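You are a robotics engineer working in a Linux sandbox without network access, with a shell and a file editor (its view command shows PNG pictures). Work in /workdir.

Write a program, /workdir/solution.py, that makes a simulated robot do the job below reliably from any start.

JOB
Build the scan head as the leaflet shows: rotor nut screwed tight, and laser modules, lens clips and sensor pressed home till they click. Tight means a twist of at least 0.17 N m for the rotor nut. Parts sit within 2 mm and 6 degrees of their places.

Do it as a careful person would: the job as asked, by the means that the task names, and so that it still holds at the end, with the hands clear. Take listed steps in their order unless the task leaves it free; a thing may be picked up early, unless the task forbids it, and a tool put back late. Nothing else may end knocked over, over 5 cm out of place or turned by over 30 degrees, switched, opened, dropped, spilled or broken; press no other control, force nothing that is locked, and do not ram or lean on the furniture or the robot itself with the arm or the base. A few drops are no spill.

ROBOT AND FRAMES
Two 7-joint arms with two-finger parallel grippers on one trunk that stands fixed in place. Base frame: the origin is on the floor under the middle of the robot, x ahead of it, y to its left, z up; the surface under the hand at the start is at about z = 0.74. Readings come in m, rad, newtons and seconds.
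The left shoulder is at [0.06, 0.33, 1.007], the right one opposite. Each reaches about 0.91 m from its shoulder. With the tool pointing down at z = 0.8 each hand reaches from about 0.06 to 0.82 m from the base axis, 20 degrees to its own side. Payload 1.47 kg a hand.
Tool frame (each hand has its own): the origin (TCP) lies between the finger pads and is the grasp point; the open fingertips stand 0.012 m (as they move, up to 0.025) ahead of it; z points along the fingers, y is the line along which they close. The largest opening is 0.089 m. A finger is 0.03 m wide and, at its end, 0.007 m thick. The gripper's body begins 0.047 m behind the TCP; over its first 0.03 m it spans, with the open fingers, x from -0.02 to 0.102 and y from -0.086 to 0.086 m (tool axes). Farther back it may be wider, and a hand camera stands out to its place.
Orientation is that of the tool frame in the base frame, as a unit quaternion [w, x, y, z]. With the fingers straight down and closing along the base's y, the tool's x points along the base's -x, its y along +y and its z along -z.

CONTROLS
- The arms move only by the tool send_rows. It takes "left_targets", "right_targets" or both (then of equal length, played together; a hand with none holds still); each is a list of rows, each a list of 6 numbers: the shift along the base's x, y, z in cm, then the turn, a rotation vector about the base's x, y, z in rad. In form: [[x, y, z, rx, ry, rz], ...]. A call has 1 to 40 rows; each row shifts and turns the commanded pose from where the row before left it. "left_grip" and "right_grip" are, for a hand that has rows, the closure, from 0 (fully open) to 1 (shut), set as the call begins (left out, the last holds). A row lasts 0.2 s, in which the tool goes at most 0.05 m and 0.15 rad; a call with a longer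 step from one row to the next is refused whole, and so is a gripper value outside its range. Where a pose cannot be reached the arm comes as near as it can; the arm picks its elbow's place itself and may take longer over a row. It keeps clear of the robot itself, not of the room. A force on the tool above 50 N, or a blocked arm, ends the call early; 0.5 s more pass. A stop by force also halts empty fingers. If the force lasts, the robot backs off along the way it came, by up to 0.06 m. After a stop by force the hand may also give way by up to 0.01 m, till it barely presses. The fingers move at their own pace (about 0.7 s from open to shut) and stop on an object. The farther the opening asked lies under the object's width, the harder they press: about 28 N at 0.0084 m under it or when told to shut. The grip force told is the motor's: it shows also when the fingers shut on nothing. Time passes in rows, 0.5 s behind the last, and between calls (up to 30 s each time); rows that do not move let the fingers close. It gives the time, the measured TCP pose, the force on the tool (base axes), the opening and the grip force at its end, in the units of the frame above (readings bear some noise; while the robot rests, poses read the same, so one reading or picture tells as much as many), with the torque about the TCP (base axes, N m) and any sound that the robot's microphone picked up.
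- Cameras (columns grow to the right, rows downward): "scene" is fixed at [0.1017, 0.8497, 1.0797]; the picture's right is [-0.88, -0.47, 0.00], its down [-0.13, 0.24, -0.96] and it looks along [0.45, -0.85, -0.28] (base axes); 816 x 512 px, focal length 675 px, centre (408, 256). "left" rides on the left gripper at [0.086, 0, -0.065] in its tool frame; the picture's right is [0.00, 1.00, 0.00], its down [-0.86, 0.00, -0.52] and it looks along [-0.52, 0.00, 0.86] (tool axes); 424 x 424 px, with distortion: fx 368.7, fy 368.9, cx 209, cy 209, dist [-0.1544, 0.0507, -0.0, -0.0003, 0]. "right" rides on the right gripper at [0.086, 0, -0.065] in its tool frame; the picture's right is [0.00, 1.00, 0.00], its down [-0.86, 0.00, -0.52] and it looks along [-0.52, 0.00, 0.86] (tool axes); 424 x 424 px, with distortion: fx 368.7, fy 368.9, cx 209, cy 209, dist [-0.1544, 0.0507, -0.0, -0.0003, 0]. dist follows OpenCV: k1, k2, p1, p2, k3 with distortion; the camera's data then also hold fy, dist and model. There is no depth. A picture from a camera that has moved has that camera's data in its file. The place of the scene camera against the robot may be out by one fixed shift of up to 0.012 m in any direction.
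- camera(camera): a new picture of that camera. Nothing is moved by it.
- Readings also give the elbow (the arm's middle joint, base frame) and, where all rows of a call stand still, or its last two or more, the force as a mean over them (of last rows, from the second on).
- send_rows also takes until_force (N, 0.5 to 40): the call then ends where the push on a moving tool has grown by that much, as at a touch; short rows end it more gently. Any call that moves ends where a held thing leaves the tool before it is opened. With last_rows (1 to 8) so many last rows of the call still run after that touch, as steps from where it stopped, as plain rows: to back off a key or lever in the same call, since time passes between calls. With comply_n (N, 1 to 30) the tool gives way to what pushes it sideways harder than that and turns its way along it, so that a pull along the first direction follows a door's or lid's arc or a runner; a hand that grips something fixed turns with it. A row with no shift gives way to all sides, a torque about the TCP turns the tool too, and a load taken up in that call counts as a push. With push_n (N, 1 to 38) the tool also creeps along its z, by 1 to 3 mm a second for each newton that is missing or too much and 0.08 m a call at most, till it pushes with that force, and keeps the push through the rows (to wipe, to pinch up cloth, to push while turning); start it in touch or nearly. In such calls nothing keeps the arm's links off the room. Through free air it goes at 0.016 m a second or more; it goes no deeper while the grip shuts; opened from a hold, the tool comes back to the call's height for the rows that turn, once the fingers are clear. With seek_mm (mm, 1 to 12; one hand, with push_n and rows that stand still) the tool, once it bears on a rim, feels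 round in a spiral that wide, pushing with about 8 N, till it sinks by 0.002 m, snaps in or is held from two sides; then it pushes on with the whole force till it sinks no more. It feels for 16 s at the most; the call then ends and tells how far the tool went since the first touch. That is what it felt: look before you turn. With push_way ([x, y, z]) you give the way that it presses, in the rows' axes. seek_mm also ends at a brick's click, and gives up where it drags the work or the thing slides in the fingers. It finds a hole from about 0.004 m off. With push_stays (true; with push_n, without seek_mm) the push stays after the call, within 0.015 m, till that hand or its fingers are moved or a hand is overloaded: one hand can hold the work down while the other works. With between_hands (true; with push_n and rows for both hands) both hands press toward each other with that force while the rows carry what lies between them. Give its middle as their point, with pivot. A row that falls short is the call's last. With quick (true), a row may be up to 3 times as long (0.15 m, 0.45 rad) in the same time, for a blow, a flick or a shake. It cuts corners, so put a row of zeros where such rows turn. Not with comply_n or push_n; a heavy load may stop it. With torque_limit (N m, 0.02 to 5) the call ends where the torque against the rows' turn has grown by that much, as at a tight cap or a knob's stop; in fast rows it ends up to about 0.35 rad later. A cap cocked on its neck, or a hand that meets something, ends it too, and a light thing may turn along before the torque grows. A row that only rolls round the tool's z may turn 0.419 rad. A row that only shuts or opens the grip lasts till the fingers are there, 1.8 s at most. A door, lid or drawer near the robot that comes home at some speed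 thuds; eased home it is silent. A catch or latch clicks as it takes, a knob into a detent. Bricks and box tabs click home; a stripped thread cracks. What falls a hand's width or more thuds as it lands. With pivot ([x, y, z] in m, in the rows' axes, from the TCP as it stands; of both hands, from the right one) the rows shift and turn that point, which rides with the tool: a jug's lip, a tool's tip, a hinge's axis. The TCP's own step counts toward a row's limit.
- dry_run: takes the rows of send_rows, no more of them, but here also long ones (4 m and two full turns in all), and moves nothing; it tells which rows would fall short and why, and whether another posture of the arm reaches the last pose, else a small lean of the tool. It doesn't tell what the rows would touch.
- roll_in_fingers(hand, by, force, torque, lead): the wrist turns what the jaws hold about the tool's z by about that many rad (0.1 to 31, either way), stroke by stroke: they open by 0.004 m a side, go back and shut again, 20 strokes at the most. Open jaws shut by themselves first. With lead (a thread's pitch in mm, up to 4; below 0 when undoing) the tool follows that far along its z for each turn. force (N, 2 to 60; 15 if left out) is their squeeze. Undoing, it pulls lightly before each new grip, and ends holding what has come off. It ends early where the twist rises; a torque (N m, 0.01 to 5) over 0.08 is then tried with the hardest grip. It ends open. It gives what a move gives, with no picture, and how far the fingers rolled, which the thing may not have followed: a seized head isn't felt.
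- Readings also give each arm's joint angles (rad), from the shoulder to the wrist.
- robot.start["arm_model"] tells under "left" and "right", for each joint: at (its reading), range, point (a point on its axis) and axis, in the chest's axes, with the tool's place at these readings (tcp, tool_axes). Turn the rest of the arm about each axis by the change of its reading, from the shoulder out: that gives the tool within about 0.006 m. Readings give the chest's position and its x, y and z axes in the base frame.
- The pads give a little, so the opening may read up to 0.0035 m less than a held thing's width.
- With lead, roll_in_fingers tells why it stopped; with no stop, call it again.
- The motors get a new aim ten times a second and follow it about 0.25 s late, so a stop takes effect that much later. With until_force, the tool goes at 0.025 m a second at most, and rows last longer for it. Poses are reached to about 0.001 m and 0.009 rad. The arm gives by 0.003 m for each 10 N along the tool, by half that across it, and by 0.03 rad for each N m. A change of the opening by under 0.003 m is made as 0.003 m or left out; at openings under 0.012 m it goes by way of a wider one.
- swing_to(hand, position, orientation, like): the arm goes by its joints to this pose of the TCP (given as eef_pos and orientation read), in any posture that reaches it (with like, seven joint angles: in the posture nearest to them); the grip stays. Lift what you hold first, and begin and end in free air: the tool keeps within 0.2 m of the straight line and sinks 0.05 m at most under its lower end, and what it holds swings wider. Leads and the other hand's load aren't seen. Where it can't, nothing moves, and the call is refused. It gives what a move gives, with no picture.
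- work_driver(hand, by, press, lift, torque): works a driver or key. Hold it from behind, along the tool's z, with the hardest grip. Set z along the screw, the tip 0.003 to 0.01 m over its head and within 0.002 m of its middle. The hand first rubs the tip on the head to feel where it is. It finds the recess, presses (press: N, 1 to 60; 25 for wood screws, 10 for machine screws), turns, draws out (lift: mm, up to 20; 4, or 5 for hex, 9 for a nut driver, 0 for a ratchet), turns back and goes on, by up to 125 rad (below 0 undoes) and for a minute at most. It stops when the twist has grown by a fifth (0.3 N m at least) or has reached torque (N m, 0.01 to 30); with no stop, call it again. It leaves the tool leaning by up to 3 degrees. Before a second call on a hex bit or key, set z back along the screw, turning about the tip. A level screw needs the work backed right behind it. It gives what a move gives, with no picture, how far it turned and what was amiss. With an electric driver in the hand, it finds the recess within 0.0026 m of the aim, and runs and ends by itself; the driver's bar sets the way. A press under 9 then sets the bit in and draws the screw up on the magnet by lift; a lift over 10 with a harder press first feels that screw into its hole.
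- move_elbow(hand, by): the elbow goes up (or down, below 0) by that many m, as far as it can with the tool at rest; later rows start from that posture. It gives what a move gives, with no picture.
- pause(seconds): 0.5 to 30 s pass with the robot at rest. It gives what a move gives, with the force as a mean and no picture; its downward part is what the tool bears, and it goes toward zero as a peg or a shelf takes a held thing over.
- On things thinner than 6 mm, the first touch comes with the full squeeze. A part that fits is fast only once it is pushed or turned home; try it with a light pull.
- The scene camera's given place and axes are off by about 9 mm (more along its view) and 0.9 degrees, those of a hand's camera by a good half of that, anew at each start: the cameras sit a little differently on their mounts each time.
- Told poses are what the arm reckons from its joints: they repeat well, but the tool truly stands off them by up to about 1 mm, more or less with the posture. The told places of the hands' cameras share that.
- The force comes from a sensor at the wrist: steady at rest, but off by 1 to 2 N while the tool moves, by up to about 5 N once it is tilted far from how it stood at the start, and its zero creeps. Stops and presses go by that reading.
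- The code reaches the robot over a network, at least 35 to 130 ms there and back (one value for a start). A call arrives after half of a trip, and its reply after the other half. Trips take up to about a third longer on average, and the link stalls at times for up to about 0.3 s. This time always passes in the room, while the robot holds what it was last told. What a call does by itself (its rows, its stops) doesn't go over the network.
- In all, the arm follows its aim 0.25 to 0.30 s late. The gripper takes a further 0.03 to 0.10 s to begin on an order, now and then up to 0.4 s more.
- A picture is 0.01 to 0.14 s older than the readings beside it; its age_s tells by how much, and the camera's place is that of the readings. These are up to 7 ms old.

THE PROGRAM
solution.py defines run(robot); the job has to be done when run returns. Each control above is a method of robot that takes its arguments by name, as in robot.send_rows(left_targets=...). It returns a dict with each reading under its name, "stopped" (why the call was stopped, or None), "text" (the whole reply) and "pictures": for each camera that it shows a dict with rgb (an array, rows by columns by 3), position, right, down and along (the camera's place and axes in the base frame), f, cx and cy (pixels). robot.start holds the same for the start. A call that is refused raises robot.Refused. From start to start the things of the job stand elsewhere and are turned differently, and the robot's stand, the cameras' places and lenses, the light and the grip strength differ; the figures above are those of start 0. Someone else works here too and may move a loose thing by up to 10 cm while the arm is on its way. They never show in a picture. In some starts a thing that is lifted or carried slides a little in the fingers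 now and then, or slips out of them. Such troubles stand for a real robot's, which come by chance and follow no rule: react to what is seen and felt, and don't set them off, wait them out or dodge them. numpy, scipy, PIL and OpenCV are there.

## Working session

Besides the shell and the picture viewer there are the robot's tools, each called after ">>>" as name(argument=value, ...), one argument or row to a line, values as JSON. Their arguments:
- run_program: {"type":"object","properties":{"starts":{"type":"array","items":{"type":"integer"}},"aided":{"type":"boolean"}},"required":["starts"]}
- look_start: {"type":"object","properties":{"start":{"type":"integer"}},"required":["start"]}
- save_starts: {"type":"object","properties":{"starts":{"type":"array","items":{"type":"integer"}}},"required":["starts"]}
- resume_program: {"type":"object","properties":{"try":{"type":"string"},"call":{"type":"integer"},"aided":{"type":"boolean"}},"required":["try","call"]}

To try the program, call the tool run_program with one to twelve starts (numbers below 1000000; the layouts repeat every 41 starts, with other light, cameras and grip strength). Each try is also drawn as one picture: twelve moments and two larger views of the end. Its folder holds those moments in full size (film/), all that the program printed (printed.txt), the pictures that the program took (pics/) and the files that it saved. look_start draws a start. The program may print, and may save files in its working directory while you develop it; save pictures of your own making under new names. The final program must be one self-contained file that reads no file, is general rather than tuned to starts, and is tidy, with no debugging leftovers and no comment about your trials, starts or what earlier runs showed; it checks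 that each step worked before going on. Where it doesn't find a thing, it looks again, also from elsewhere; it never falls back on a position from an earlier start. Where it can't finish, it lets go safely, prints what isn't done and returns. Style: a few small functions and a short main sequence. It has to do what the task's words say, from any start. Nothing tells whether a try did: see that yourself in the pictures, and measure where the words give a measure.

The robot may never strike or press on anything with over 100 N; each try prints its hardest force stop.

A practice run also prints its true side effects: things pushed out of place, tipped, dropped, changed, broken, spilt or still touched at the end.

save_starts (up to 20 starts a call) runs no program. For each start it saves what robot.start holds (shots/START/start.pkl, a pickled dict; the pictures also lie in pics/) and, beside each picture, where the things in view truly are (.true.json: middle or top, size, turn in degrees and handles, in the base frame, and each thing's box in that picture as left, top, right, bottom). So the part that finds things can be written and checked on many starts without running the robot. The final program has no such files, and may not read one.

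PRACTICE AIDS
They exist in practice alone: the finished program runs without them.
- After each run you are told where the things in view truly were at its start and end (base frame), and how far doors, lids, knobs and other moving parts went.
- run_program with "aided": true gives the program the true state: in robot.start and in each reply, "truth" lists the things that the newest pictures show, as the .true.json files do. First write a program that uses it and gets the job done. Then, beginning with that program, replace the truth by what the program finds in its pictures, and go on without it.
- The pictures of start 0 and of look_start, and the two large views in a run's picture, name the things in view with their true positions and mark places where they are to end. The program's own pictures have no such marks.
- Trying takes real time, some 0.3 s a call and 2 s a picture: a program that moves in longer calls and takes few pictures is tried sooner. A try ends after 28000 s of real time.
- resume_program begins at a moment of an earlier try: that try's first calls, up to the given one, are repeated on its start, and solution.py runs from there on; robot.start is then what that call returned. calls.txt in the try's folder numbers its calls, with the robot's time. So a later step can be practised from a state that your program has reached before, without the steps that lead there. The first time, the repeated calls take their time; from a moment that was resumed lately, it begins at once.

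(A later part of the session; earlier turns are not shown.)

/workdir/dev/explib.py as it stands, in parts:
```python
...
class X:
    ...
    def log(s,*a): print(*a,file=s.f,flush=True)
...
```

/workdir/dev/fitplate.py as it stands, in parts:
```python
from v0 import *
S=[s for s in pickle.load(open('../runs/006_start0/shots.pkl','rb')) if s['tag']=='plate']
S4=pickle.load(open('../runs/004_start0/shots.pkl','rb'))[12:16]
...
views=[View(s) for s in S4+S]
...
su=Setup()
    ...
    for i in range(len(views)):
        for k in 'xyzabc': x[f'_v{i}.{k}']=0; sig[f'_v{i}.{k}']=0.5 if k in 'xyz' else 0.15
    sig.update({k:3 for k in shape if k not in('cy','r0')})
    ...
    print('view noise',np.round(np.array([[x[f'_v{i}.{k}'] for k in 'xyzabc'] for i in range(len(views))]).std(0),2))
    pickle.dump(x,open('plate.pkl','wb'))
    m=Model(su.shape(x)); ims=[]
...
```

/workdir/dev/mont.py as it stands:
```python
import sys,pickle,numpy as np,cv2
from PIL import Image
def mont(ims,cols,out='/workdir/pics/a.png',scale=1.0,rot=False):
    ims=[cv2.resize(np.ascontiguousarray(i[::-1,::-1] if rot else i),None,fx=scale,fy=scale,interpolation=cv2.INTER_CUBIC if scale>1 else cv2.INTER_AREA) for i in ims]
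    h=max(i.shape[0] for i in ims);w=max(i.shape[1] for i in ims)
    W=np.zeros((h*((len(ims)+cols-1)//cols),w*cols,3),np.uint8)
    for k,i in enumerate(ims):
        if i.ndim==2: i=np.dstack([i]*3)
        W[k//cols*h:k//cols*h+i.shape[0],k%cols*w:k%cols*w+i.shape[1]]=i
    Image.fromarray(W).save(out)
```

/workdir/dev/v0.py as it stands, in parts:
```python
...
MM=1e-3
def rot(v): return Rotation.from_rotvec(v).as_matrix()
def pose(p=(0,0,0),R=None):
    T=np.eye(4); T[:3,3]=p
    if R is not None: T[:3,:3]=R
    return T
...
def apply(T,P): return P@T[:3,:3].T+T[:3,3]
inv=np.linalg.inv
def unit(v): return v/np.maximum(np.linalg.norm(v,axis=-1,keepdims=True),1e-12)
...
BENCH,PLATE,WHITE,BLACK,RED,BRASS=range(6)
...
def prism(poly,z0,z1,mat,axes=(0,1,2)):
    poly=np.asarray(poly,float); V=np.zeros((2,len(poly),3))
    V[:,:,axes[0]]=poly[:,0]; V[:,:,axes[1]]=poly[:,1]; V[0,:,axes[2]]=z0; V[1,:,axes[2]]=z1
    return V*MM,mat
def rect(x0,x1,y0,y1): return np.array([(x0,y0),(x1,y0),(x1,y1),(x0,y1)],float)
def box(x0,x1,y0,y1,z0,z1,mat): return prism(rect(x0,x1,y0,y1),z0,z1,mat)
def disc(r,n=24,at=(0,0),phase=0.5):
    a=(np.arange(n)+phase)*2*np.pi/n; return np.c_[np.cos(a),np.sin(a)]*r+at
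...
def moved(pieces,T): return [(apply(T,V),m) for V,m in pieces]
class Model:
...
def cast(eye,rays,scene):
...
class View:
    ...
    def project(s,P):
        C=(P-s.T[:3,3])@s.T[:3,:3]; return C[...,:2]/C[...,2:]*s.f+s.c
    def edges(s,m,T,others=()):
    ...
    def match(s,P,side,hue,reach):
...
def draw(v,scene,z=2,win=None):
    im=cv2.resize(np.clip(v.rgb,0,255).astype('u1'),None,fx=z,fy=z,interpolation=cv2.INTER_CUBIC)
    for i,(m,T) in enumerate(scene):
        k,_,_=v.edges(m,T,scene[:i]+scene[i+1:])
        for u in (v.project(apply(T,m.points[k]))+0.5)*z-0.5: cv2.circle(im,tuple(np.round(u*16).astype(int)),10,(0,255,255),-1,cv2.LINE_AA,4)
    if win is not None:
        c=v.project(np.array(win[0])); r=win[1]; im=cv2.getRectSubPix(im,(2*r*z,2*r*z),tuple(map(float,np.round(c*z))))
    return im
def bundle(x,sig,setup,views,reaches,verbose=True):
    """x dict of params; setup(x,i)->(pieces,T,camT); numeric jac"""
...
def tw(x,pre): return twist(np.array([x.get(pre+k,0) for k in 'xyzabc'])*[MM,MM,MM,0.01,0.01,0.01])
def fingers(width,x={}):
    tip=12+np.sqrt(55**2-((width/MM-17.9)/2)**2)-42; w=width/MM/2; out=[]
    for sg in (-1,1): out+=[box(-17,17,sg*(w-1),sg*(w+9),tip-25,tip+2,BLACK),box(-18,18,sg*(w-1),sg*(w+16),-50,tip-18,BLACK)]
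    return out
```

View /workdir/pics/a.png

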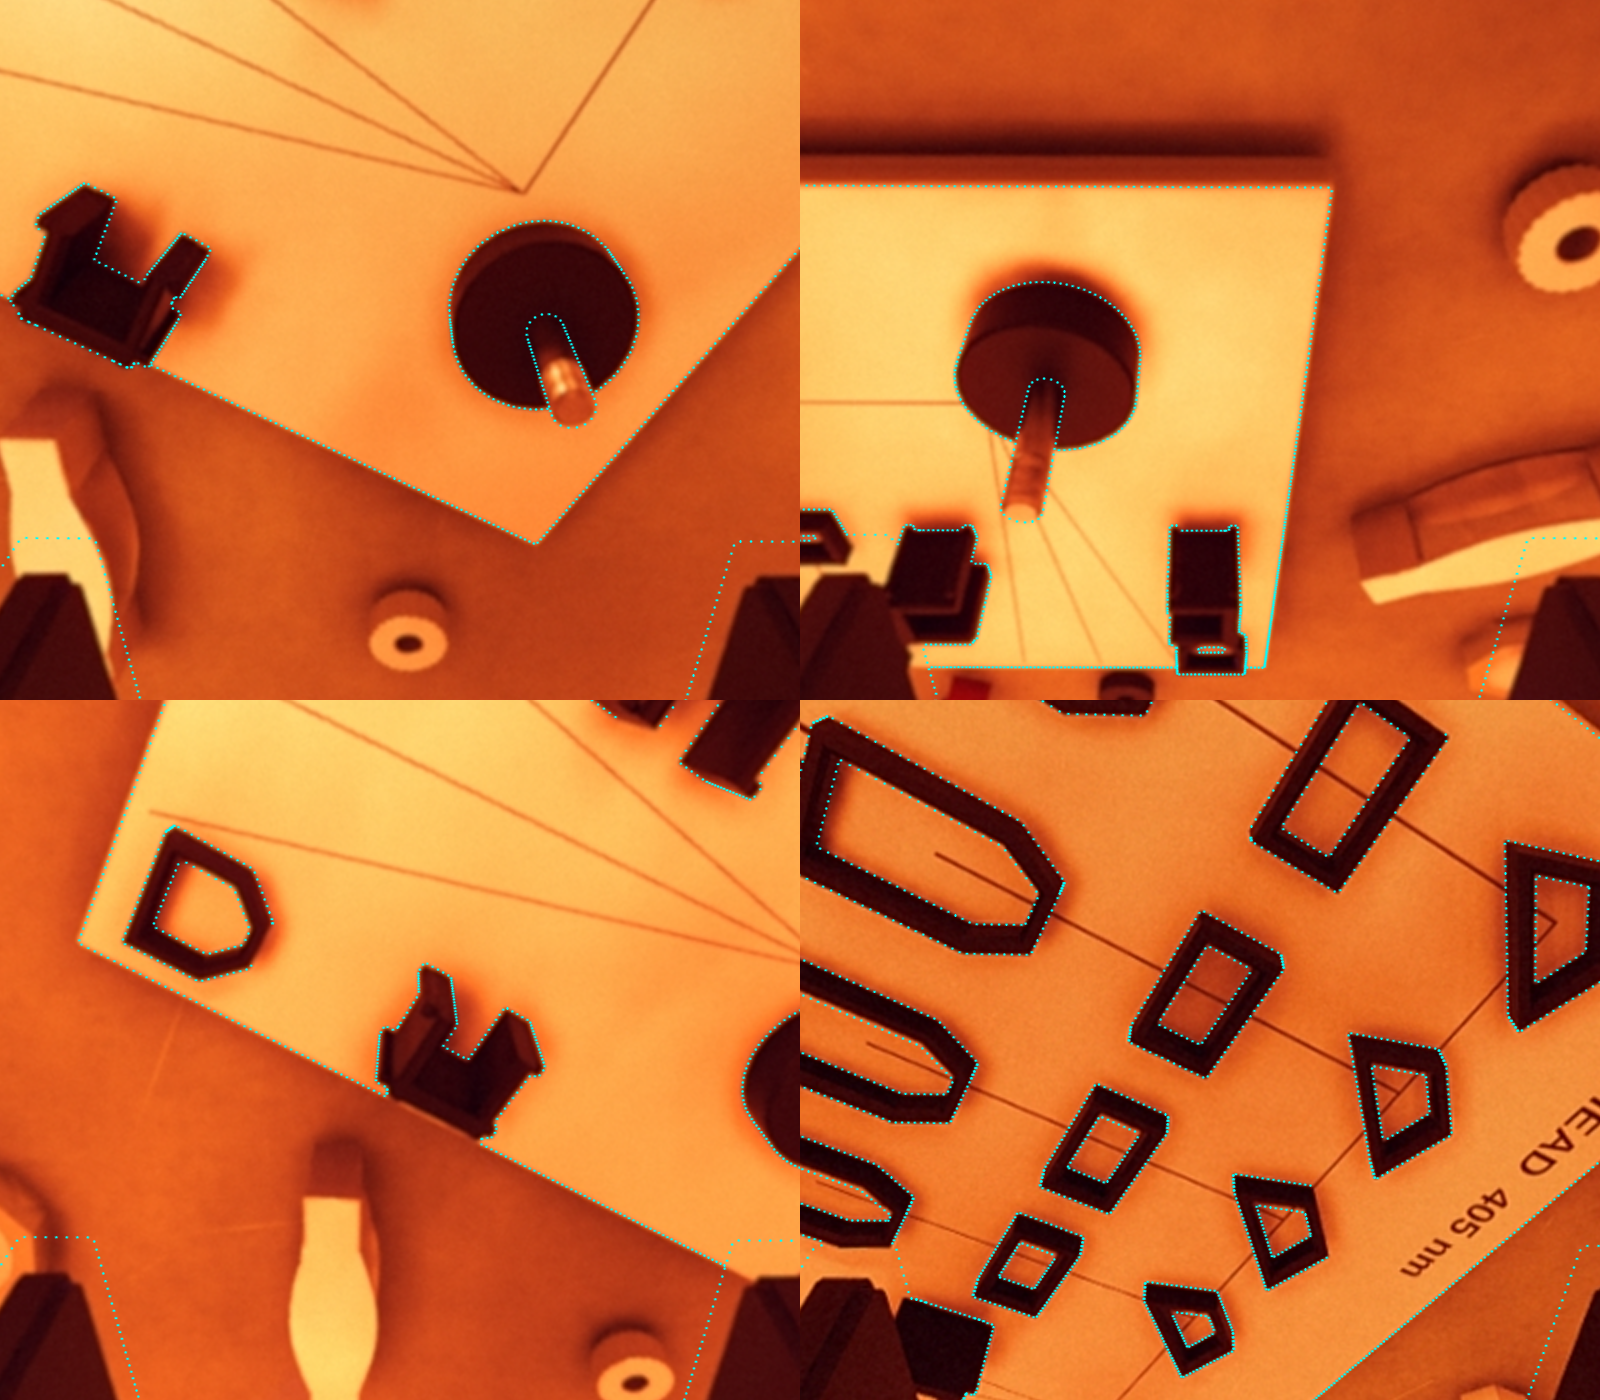

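```bash
cd /workdir
cd dev; cat > env.sh <<'E'
export OPENBLAS_NUM_THREADS=1 MALLOC_TRIM_THRESHOLD_=1000000000 MALLOC_MMAP_THRESHOLD_=1000000000
E
cat > fitparts.py <<'E'
from v0 import *
import sys
S=pickle.load(open('../runs/006_start0/shots.pkl','rb')); cal=pickle.load(open('plate.pkl','rb'))
def cham(w,y0,y1,y2,nw): return np.array([(-w,y0),(w,y0),(w,y1),(nw,y2),(-nw,y2),(-w,y1)])
XZ=(0,2,1)
def mirror(x): return [prism([(-x['w'],-x['t']),(x['w'],-x['t']),(x['b'],x['t']),(-x['b'],x['t'])],0,x['h'],WHITE),box(-x['sw'],x['sw'],x['s0'],x['s1'],x['h'],x['h']+x['sh'],BLACK),
   box(-x['fw'],x['fw'],-x['t']-x['fd'],-x['t'],x['f0'],x['f1'],BLACK),box(-x['fw']+x['fr'],x['fw']-x['fr'],-x['t']-x['fd']-.1,-x['t'],x['f0']+x['fr'],x['f1']-x['fr'],BRASS)]+[prism(disc(x['dr'],10,(a*x['dx'],x['dz'])),x['t'],x['t']+x['dd'],BLACK,XZ) for a in (-1,1)]
def coll(x): return [box(-x['w'],x['w'],-x['t'],x['t'],0,x['h'],BLACK),prism(disc(x['ro'],20,(0,x['z'])),-x['t']-x['d'],x['t']+x['d'],BRASS,XZ),prism(disc(x['ri'],20,(0,x['z'])),-x['t']-x['d']-.1,x['t']+x['d']+.1,BLACK,XZ)]
def laser(x): return [prism(cham(x['w'],-x['l'],x['c'],x['l'],x['n']),0,x['h'],RED),prism(disc(x['r'],12,(0,x['z'])),x['l'],x['e'],BRASS,XZ),box(-x['lw'],x['lw'],x['l0'],x['l1'],x['h'],x['h']+.2,BRASS),prism([(-x['tw'],x['t0']),(x['tw'],x['t0']),(0,x['t1'])],x['h'],x['h']+.3,BLACK)]
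def sensor(x): return [prism(cham(x['w'],-x['l'],x['c'],x['l'],x['n']),0,x['h'],WHITE),prism([(-x['tw'],x['t0']),(x['tw'],x['t0']),(0,x['t1'])],x['h'],x['h']+.3,BLACK),box(-x['ww'],x['ww'],x['l'],x['l']+x['wd'],x['w0'],x['w1'],BLACK)]
def clip(x): return [box(-x['w'],x['w'],-x['l'],x['l'],x['h']-x['b'],x['h'],RED)]+[box(-x['w'],x['w'],a*x['i'],a*x['l'],0,x['h']-x['b'],RED) for a in (-1,1)]
def lens(x):
    u=np.linspace(-1,1,11); top=np.c_[u*x['m'],x['t']+(x['b']-x['t'])*(1-u*u)]
    return [box(-x['l'],x['l'],-x['t'],x['t'],0,x['h'],WHITE),prism(np.vstack([top[::-1],top*[1,-1]]),0,x['h'],WHITE)]
def poly(x): return [prism(disc(x['r'],8),0,x['h'],WHITE),prism(disc(x['i'],16),x['h'],x['h']+x['d'],BLACK)]
def nut(x): return [prism(disc(x['r'],24),0,x['h'],WHITE),prism(disc(x['i'],16),x['h'],x['h']+.1,BLACK)]
def ring(x): return [prism(disc(x['r'],24),0,x['h'],BLACK)]
def P(x,y,yaw,z=0,R=np.eye(3)): return pose([x,y,0.74+z*MM],rot([0,0,np.radians(yaw)])@R)
def find(tag,uv,z):
    v=View([s for s in S if s['tag']==tag][0]); return v
D=dict(mirror=(mirror,dict(w=14,t=6,b=8,h=34,sw=11,s0=-4.5,s1=-2.5,sh=.3,fw=10,fd=.3,f0=12,f1=30,fr=1.5,dr=2,dx=4,dz=24,dd=.5),P(.499,.381,56)),
 coll=(coll,dict(w=12,t=6,h=32,ro=9,ri=7.5,z=20,d=.3),P(.405,.356,149)),
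 laser=(laser,dict(w=10,l=20,c=11,n=5,h=30,r=3.5,z=22,e=23,lw=8,l0=-16,l1=8,tw=6,t0=-7,t1=6),None),
 sensor=(sensor,dict(w=9,l=9,c=3,n=3,h=30,tw=5,t0=-5,t1=5,ww=2.5,wd=.3,w0=14,w1=26),None),
 clip=(clip,dict(w=7,l=15,h=18,b=4,i=12),None),
 lens=(lens,dict(l=45,t=7,b=12,m=30,h=26),P(.394,-.151,-62)),
 poly=(poly,dict(r=27,h=12,i=4.4,d=.2),P(.289,-.193,-94)),
 nut=(nut,dict(r=12,h=16,i=4),P(.493,-.135,0)),ring=(ring,dict(r=13,h=8),P(.25,-.026,0)))
def search(views,m,base,c):
    best=[]
    for B in base:
      for yaw in range(0,360,10):
        T=P(*c,yaw)@B; E=[]
        for v in views:
            k,side,hue=v.edges(m,T); Q=apply(T,m.points[k]); uv,n,_,_=v.match(Q,side,hue,1); E.append((v,Q,n,hue))
        g=np.stack(np.meshgrid(np.arange(-16,17,1.),np.arange(-16,17,1.),[0]),-1).reshape(-1,3)*MM; sc=0
        for v,Q,n,hue in E:
            uv=v.project(Q[None]+g[:,None]).astype('f4'); n=n.astype('f4')*2
            d=cv2.remap(v.smooth,*(uv+n).transpose(2,0,1).copy(),1)-cv2.remap(v.smooth,*(uv-n).transpose(2,0,1).copy(),1)
            sc=sc+np.clip((d*hue).sum(2)/50,-1,1).mean(1)
        best.append((sc.max(),pose(g[sc.argmax()])@T))
    return max(best,key=lambda b:b[0])[1]
ims=[]
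for tag in sys.argv[1:]:
    f,x,T0=D[tag]; views=[View(s,tw(cal,'_'+s['hand'][0])) for s in S if s['tag']==tag]
    if T0 is None:
        lie=[pose([0,0,{'laser':.01,'sensor':.009,'clip':.007}[tag]],rot([0,a*np.pi/2,0]))@pose([0,0,-.015 if tag!='clip' else -.009]) for a in (-1,1)]
        T0=search(views,Model(f(x)),lie,{'laser':(.344,.348),'sensor':(.635,-.243),'clip':(.245,.045)}[tag])
    class Su:
        shape=staticmethod(f)
        def place(s,x,i): v=views[i]; return pose(T0[:3,3])@tw(x,'_p')@pose(R=T0[:3,:3]),v.told@tw(cal,'_'+v.pic['hand'][0])@tw(x,f'_v{i}.')
        def others(s,x,i): return [(Model(fingers(0.0888)),views[i].tool)]
    sig={k:1.5 for k in x}; x=dict(x); x['_biasl']=cal['_biasl'];x['_biasr']=cal['_biasr']
    ps={'_p'+k:s for k,s in zip('xyzabc',(3,3,.3,.3,.3,10))}; x.update({k:0 for k in ps})
    x=bundle(x,ps,Su(),views,[6,4,3],False); sig.update(ps)
    for i in range(len(views)):
        for k in 'xyz': x[f'_v{i}.{k}']=0; sig[f'_v{i}.{k}']=0.35
    print(tag); x=bundle(x,sig,Su(),views,[5,4,3,3,2,2]); m=Model(f(x)); T=Su().place(x,0)[0]; print(np.round(apply(T,m.verts).mean(0),4))
    for i in (0,1,3): 
        T,views[i].T=Su().place(x,i); ims.append(draw(views[i],[(m,T)],2 if tag not in('lens',) else 1,(apply(T,m.verts).mean(0),65 if tag!='lens' else 130)))
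mont(ims,6)
E
. ./env.sh; time python3 fitparts.py mirror coll laser sensor clip lens poly nut ring
```

```text
mirror
w=14.05(0.09) t=5.99(0.04) b=7.99(0.09) h=33.91(0.35) sw=10.86(0.09) s0=-5.08(0.06) s1=-3.09(0.06) sh=0.69(0.14) fw=10.43(0.07) fd=0.69(0.15) f0=10.66(0.42) f1=31.13(0.36) fr=1.50(0.10) dr=2.30(0.09) dx=3.98(0.08) dz=24.45(0.41) dd=0.80(0.23) _px=0.58(0.18) _py=0.22(0.18) _pz=-0.40(0.28) _pa=-0.06(0.23) _pb=-0.24(0.24) _pc=-0.38(0.25)
med res [0.07 0.14 0.1  0.1  0.12 0.12]
[0.4981 0.3822 0.7635]
coll
w=12.05(0.03) t=6.05(0.03) h=30.75(0.13) ro=9.00(1.50) ri=7.50(1.50) z=20.00(1.50) d=0.30(1.50) _px=0.51(0.16) _py=-0.34(0.16) _pz=0.47(0.21) _pa=-0.28(0.19) _pb=-0.07(0.19) _pc=-0.21(0.29)
med res [0.12 0.06 0.08 0.06 0.08 0.07]
[0.4055 0.3557 0.76  ]
laser
w=9.83(0.09) l=20.10(0.04) c=10.52(0.38) n=4.93(0.15) h=29.99(0.07) r=3.11(0.17) z=21.79(0.18) e=22.34(0.14) lw=7.85(0.12) l0=-14.93(0.12) l1=7.08(0.10) tw=6.50(0.41) t0=-6.60(0.12) t1=5.46(0.82) _px=-0.20(0.16) _py=-0.11(0.16) _pz=-0.69(0.20) _pa=0.21(0.24) _pb=0.43(0.24) _pc=-3.45(0.19)
med res [0.12 0.15 0.18 0.23 0.17 0.14]
[0.3465 0.3593 0.7494]
sensor
w=8.48(0.14) l=9.12(0.06) c=2.87(0.43) n=2.53(0.17) h=29.69(0.10) tw=4.83(0.30) t0=-4.83(0.19) t1=5.51(0.84) ww=1.64(0.13) wd=0.75(0.19) w0=13.08(0.19) w1=25.79(0.19) _px=1.29(0.23) _py=0.13(0.21) _pz=-0.54(0.23) _pa=-0.35(0.26) _pb=0.16(0.29) _pc=-1.93(0.38)
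med res [0.16 0.2  0.17 0.32]
[ 0.6289 -0.2475  0.7485]
clip
w=7.07(0.11) l=14.95(0.05) h=17.68(0.10) b=3.91(0.08) i=11.69(0.06) _px=0.72(0.17) _py=-0.14(0.19) _pz=-0.26(0.21) _pa=0.08(0.27) _pb=-0.10(0.24) _pc=-6.66(0.36)
med res [0.46 0.27 0.18 0.28 0.19]
[0.2408 0.0483 0.7467]
lens
l=44.83(0.08) t=6.83(0.03) b=11.91(0.04) m=27.82(0.17) h=26.09(0.38) _px=0.55(0.18) _py=0.89(0.17) _pz=-0.87(0.29) _pa=0.05(0.15) _pb=-0.17(0.22) _pc=-0.18(0.07)
med res [0.17 0.18 0.23 0.18 0.15]
[ 0.3945 -0.1501  0.7522]
poly
r=26.93(0.06) h=11.96(0.39) i=4.66(0.06) d=0.25(0.18) _px=0.86(0.17) _py=0.65(0.18) _pz=-0.48(0.29) _pa=0.04(0.23) _pb=0.04(0.25) _pc=-39.14(0.46)
med res [0.2  0.09 0.16 0.13 0.12]
[ 0.2899 -0.1924  0.7496]
nut
r=11.54(0.03) h=16.19(0.38) i=4.56(0.04) _px=0.15(0.18) _py=0.23(0.18) _pz=-0.73(0.29) _pa=-0.01(0.26) _pb=-0.01(0.27) _pc=-3.02(3.09)
med res [0.13 0.14 0.15 0.1  0.18]
[ 0.4932 -0.1348  0.7506]
ring
r=13.19(0.04) h=7.13(0.15) _px=0.56(0.17) _py=0.42(0.18) _pz=-0.08(0.21) _pa=-0.03(0.28) _pb=-0.04(0.28) _pc=-1.08(2.59)
med res [0.25 0.09 0.09 0.12 0.08]
[ 0.2506 -0.0256  0.7435]
real	0m34.932s
user	0m36.392s
sys	0m1.558s
```

View /workdir/pics/a.png

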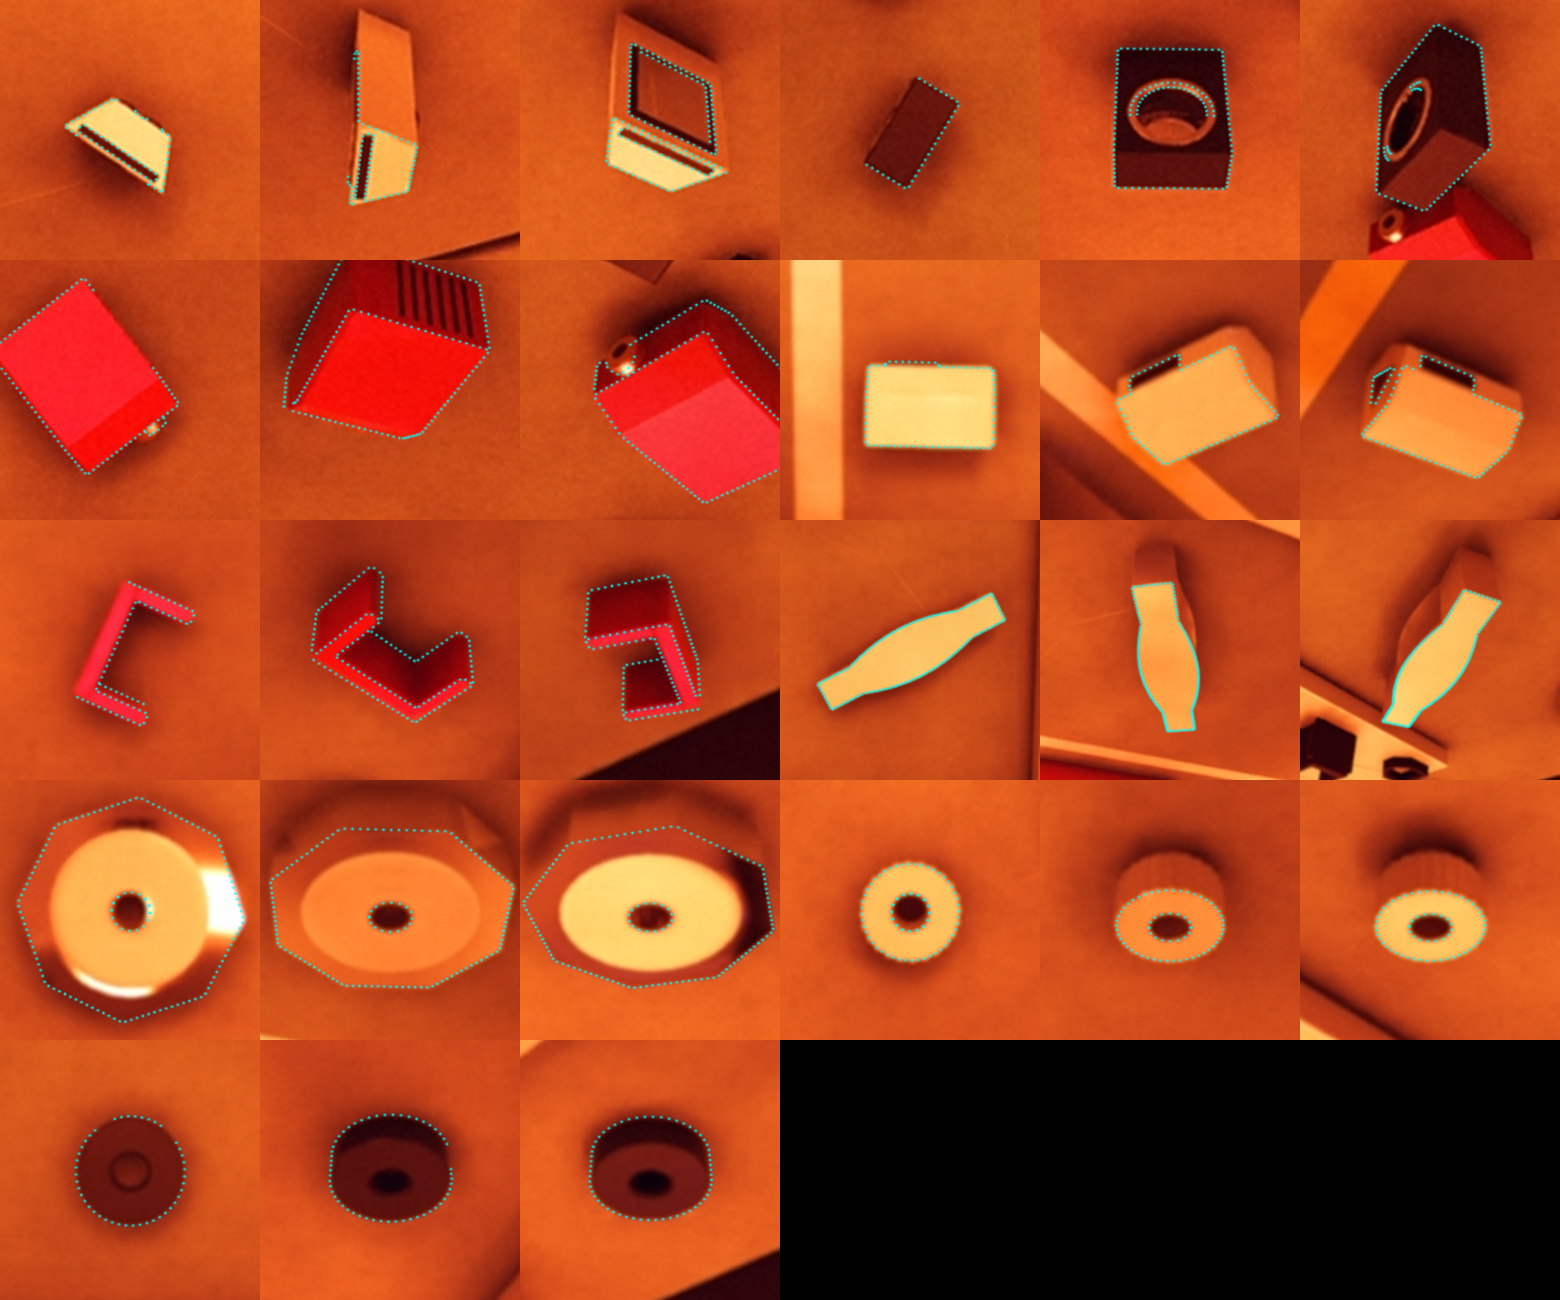

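```bash
cd /workdir
cd dev; cat > layouts.py <<'E'
from v0 import *
import json
import fitplate as fp
cal=pickle.load(open('plate.pkl','rb')); m=Model(moved(fp.su.shape(cal),pose([-.005,-.0035,0])))
PX=0.002
g=np.arange(-110,111)*PX; 
def band(a,w): 
    return (a*w-cv2.GaussianBlur(a*w,(0,0),8)/np.maximum(cv2.GaussianBlur(w,(0,0),8),1e-3)*w)
Q=np.stack([*np.meshgrid(g,g,indexing='ij'),np.zeros((221,221))],-1).reshape(-1,3); eye=np.array([0,0,5.])
tpl=np.log(cast(eye,unit(Q-eye),[(m,np.eye(4))])[1][:,1].reshape(221,221)+20).astype('f4'); tpl=band(cv2.GaussianBlur(tpl,(0,0),1),np.ones_like(tpl))
xs=np.arange(0.1,1.1,PX); ys=np.arange(-0.7,0.7,PX); P=np.stack([*np.meshgrid(xs,ys,indexing='ij'),np.full((len(xs),len(ys)),0.757)],-1)
out={}
for s in range(40):
    d=pickle.load(open(f'../shots/{s}/start.pkl','rb')); acc=0; views=[]
    for h in ('left','right'):
        v=View(d['pictures'][h]); views.append(v); uv=v.project(P).astype('f4'); ok=v.valid.astype('f4'); ok[300:,:110]=0; ok[300:,-110:]=0
        w=cv2.remap(ok,uv[...,0],uv[...,1],0); a=np.log(np.maximum(cv2.remap(v.smooth[...,1].copy(),uv[...,0],uv[...,1],1),0)+20); acc=acc+band(a,w)
    best=(-1,)
    for yaw in np.arange(-115,-64,2.):
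        t=cv2.warpAffine(tpl,cv2.getRotationMatrix2D((110,110),yaw,1),(221,221)); r=cv2.filter2D(acc,-1,t,borderType=0); i=np.unravel_index(r.argmax(),r.shape)
        if r[i]>best[0]: best=(r[i],xs[i[0]],ys[i[1]],yaw)
    T=pose([best[1],best[2],0.754],rot([0,0,np.radians(best[3])])); th=json.load(open(f'../shots/{s}/pics/000_scene.true.json'))['things']
    out[s]=(T,th); print(s,np.round(best,3),end=' | ')
pickle.dump(out,open('layouts.pkl','wb'))
im=np.full((760,1500,3),255,np.uint8); col={'collimator lens':(0,0,0),'beam mirror':(0,150,255),'laser module':(255,0,0)}
for s,(T,th) in out.items():
    for k,(F,ox) in enumerate(((inv(T),375),(pose([0,-.55,0],rot([0,0,np.pi/2])),1125))):
        px=lambda p:(int(ox+p[0]*700),int(420-p[1]*700))
        for t in th: cv2.circle(im,px(apply(F,np.array(t['centre']))),2,col.get(t['name'],(0,180,0)),-1)
        cv2.polylines(im,[np.array([px(apply(F@T,np.r_[c*MM,0])) for c in rect(-164,164,-104,104)])],True,(150,150,150))
        if k: 
            for y in (-.33,.33): cv2.circle(im,px(apply(F,np.array([.06,y,0]))),int(.725*700),(255,0,255))
mont([im],1)
E
. ./env.sh; time python3 layouts.py
```

```text
0 [ 1.251152e+03  4.000000e-01  8.400000e-02 -8.900000e+01] | 1 [ 1.775953e+03  5.500000e-01 -1.160000e-01 -9.100000e+01] | 2 [ 1.873176e+03  5.540000e-01 -2.000000e-02 -9.100000e+01] | 3 [ 1.637098e+03  5.000000e-01  3.200000e-02 -8.900000e+01] | 4 [ 1.589432e+03  5.440000e-01  3.200000e-02 -8.900000e+01] | 5 [ 2.355199e+03  5.500000e-01 -1.600000e-02 -8.900000e+01] | 6 [ 1.889762e+03  5.020000e-01 -1.620000e-01 -8.900000e+01] | 7 [ 1.138185e+03  5.020000e-01 -1.660000e-01 -8.900000e+01] | 8 [ 2.196412e+03  4.980000e-01 -1.800000e-02 -8.900000e+01] | 9 [ 1.529261e+03  5.520000e-01 -6.600000e-02 -8.900000e+01] | 10 [ 1.864518e+03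  5.500000e-01 -2.200000e-02 -8.900000e+01] | 11 [ 1.123163e+03  5.000000e-01 -1.200000e-01 -8.900000e+01] | 12 [ 2.048022e+03  4.960000e-01 -1.800000e-02 -8.900000e+01] | 13 [ 2.455965e+03  5.560000e-01  3.000000e-02 -8.900000e+01] | 14 [ 1.83298e+03  6.02000e-01 -7.00000e-02 -8.90000e+01] | 15 [ 1.788812e+03  6.000000e-01 -7.400000e-02 -9.100000e+01] | 16 [ 2.549782e+03  5.000000e-01 -7.200000e-02 -8.900000e+01] | 17 [ 1.673507e+03  5.960000e-01 -1.800000e-02 -9.100000e+01] | 18 [ 1.286466e+03  4.960000e-01  3.200000e-02 -8.900000e+01] | 19 [ 2.085777e+03  5.000000e-01 -2.000000e-02 -8.900000e+01] | 20 [ 2.24623e+03  5.98000e-01 -1.20000e-02 -8.90000e+01] | 21 [ 1.096901e+03  5.480000e-01 -1.220000e-01 -9.100000e+01] | 22 [ 2.774797e+03  4.980000e-01 -1.140000e-01 -8.900000e+01] | 23 [ 2.282333e+03  5.000000e-01  3.200000e-02 -8.900000e+01] | 24 [ 2.085531e+03  6.020000e-01 -2.200000e-02 -9.100000e+01] | 25 [ 2.135693e+03  5.960000e-01  3.000000e-02 -8.900000e+01] | 26 [ 2.196779e+03  5.480000e-01 -2.200000e-02 -9.100000e+01] | 27 [ 1.380303e+03  4.940000e-01 -1.800000e-02 -8.900000e+01] | 28 [ 2.429491e+03  4.960000e-01 -7.000000e-02 -9.100000e+01] | 29 [ 1.521771e+03  4.980000e-01 -6.600000e-02 -9.100000e+01] | 30 [ 2.383358e+03  5.000000e-01 -2.000000e-02 -8.900000e+01] | 31 [ 1.49718e+03  5.50000e-01  2.80000e-02 -8.90000e+01] | 32 [ 1.742985e+03  5.060000e-01 -2.000000e-02 -8.900000e+01] | 33 [ 2.115396e+03  4.960000e-01 -2.000000e-02 -8.900000e+01] | 34 [ 2.074648e+03  5.960000e-01 -2.200000e-02 -9.100000e+01] | 35 [ 1.405642e+03  5.940000e-01 -1.240000e-01 -8.900000e+01] | 36 [ 1.548262e+03  5.940000e-01 -1.720000e-01 -9.100000e+01] | 37 [ 1.487167e+03  4.940000e-01 -2.600000e-02 -8.900000e+01] | 38 [ 2.119042e+03  5.940000e-01 -7.200000e-02 -8.900000e+01] | 39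 [ 1.427204e+03  4.960000e-01 -1.680000e-01 -8.900000e+01] | 
real	1m14.924s
user	1m12.791s
sys	0m3.185s
```

View /workdir/pics/a.png

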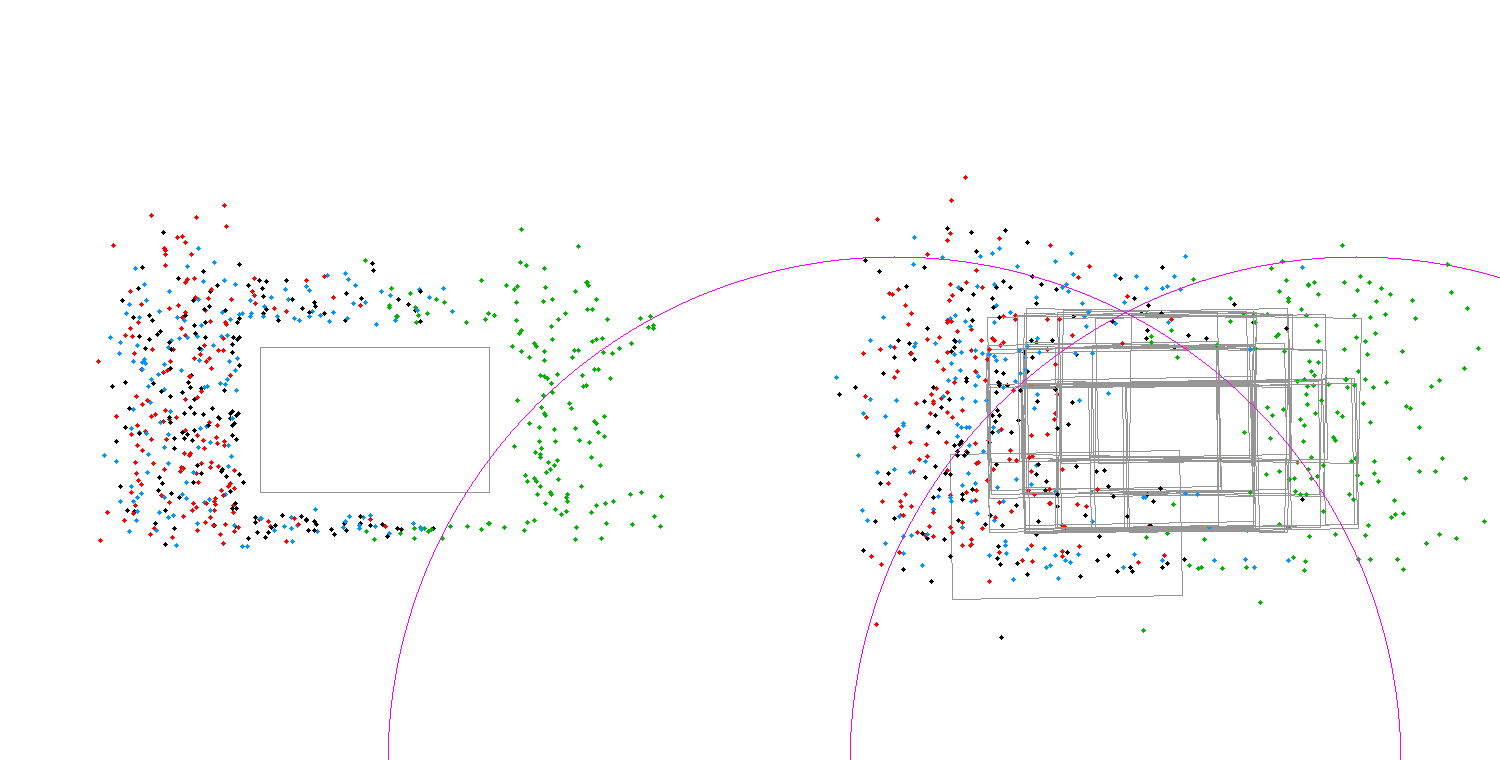

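```bash
cd /workdir
cd dev; cat > fitfing.py <<'E'
from v0 import *
S=pickle.load(open('../runs/006_start0/shots.pkl','rb')); cal=pickle.load(open('plate.pkl','rb'))
L=[s for s in S if s['tag']=='grip' and s['hand']=='left']
S5=pickle.load(open('../runs/005_start0/shots.pkl','rb'))
for s,w in zip(S5,(.0708,.0528,.036,.0181,.008,0,.044,.0888)): s['width']=w
ims=[]
for group in (L,S5):
  for s in group:
    v=View(s,tw(cal,'_'+s['hand'][0])); w=s['width']/MM/2; tip=12+np.sqrt(55**2-((2*w-17.9)/2)**2)-42
    def f(x):
        out=[]
        for sg in (-1,1):
            a,c=x['a'],x['c']
            out+=[prism([(-a,-25),(a,-25),(a,tip-c),(a-c,tip),(-a+c,tip),(-a,tip-c)],sg*(w+x['i']),sg*(w+x['t1']),BLACK,(0,2,1)),box(-a,a,sg*(w+3),sg*(w+x['t2']),-30,tip-x['d'],BLACK)]
        return out
    class Su:
        shape=staticmethod(f)
        def place(s,x,i): return v.tool@tw(x,'_p'),v.told@tw(cal,'_'+v.pic['hand'][0])
        def others(s,x,i): return []
    x=dict(a=15,c=2,i=0,t1=7,t2=13,d=19,_px=0,_py=0,_pz=0,_biasl=cal['_biasl'],_biasr=cal['_biasr'])
    print(s['hand'],s['width'],end=' '); x=bundle(x,dict(a=1,c=1,i=1,t1=1,t2=2,d=3,_px=.3,_py=1,_pz=1),Su(),[v],[6,4,3,2,2])
    if group is L and len(ims)<4 and s['width']<0.06: ims.append(draw(v,[(Model(f(x)),Su().place(x,0)[0])])[500:900,230:700])
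S4=pickle.load(open('../runs/004_start0/shots.pkl','rb')); d={s['tag']:s['rgb'][::-1,::-1] for s in S4}
ims.append(cv2.resize(d['leaf23'][180:330,10:186].copy(),(470,400),interpolation=cv2.INTER_CUBIC))
mont(ims[1:],4)
lay=pickle.load(open('layouts.pkl','rb')); ims=[]
X,Y=np.meshgrid(np.arange(-.6,.7,.003),np.arange(.55,-.25,-.003))
for s in (7,9,10,11,36,20):
    p=pickle.load(open(f'../shots/{s}/start.pkl','rb'))['pictures']['scene']; P=apply(lay[s][0],np.stack([X,Y,X*0-.014],-1))
    C=(P-p['position'])@np.array([p['right'],p['down'],p['along']]).T; uv=(C[...,:2]/C[...,2:]*p['f']+[p['cx'],p['cy']]).astype('f4')
    ims.append(cv2.remap(p['rgb'],uv[...,0],uv[...,1],1))
mont(ims,3,'/workdir/pics/b.png',1.2)
E
. ./env.sh; python3 fitfing.py | grep -v "med res" | sed 's/([0-9.]*)//g'
```

```text
left 0.0888 a=15.80 c=1.86 i=0.48 t1=6.91 t2=13.00 d=19.00 _px=-0.05 _py=0.06 _pz=-1.11
left 0.0708 a=15.81 c=2.03 i=0.41 t1=6.96 t2=12.59 d=17.64 _px=-0.07 _py=0.05 _pz=-1.04
left 0.0528 a=15.70 c=1.94 i=0.33 t1=7.07 t2=12.08 d=18.23 _px=-0.08 _py=0.03 _pz=-1.03
left 0.036 a=15.63 c=1.78 i=0.15 t1=7.02 t2=12.96 d=18.31 _px=-0.08 _py=0.03 _pz=-1.09
left 0.0181 a=15.49 c=1.67 i=0.02 t1=6.99 t2=11.98 d=18.36 _px=-0.09 _py=0.03 _pz=-1.00
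left 0.0 a=14.83 c=2.07 i=-0.00 t1=6.15 t2=12.30 d=18.76 _px=-0.02 _py=0.06 _pz=-0.04
right 0.0708 a=15.66 c=1.80 i=0.30 t1=7.06 t2=13.55 d=18.02 _px=-0.07 _py=0.05 _pz=-1.15
right 0.0528 a=15.67 c=1.93 i=0.25 t1=7.07 t2=12.99 d=18.48 _px=-0.08 _py=0.04 _pz=-1.08
right 0.036 a=15.73 c=1.96 i=0.11 t1=6.97 t2=14.17 d=18.58 _px=-0.08 _py=0.03 _pz=-1.11
right 0.0181 a=15.38 c=1.78 i=-0.02 t1=7.01 t2=11.68 d=18.74 _px=-0.07 _py=0.00 _pz=-0.77
right 0.008 a=15.15 c=1.84 i=0.05 t1=7.08 t2=12.23 d=18.74 _px=-0.05 _py=-0.02 _pz=-0.51
right 0 a=14.79 c=2.07 i=-0.00 t1=6.15 t2=11.83 d=18.94 _px=-0.02 _py=-0.06 _pz=-0.07
right 0.044 a=15.60 c=1.86 i=0.20 t1=7.10 t2=14.19 d=18.64 _px=-0.07 _py=0.03 _pz=-1.06
right 0.0888 a=15.61 c=1.66 i=0.25 t1=6.92 t2=13.00 d=19.00 _px=-0.07 _py=0.04 _pz=-1.10
```

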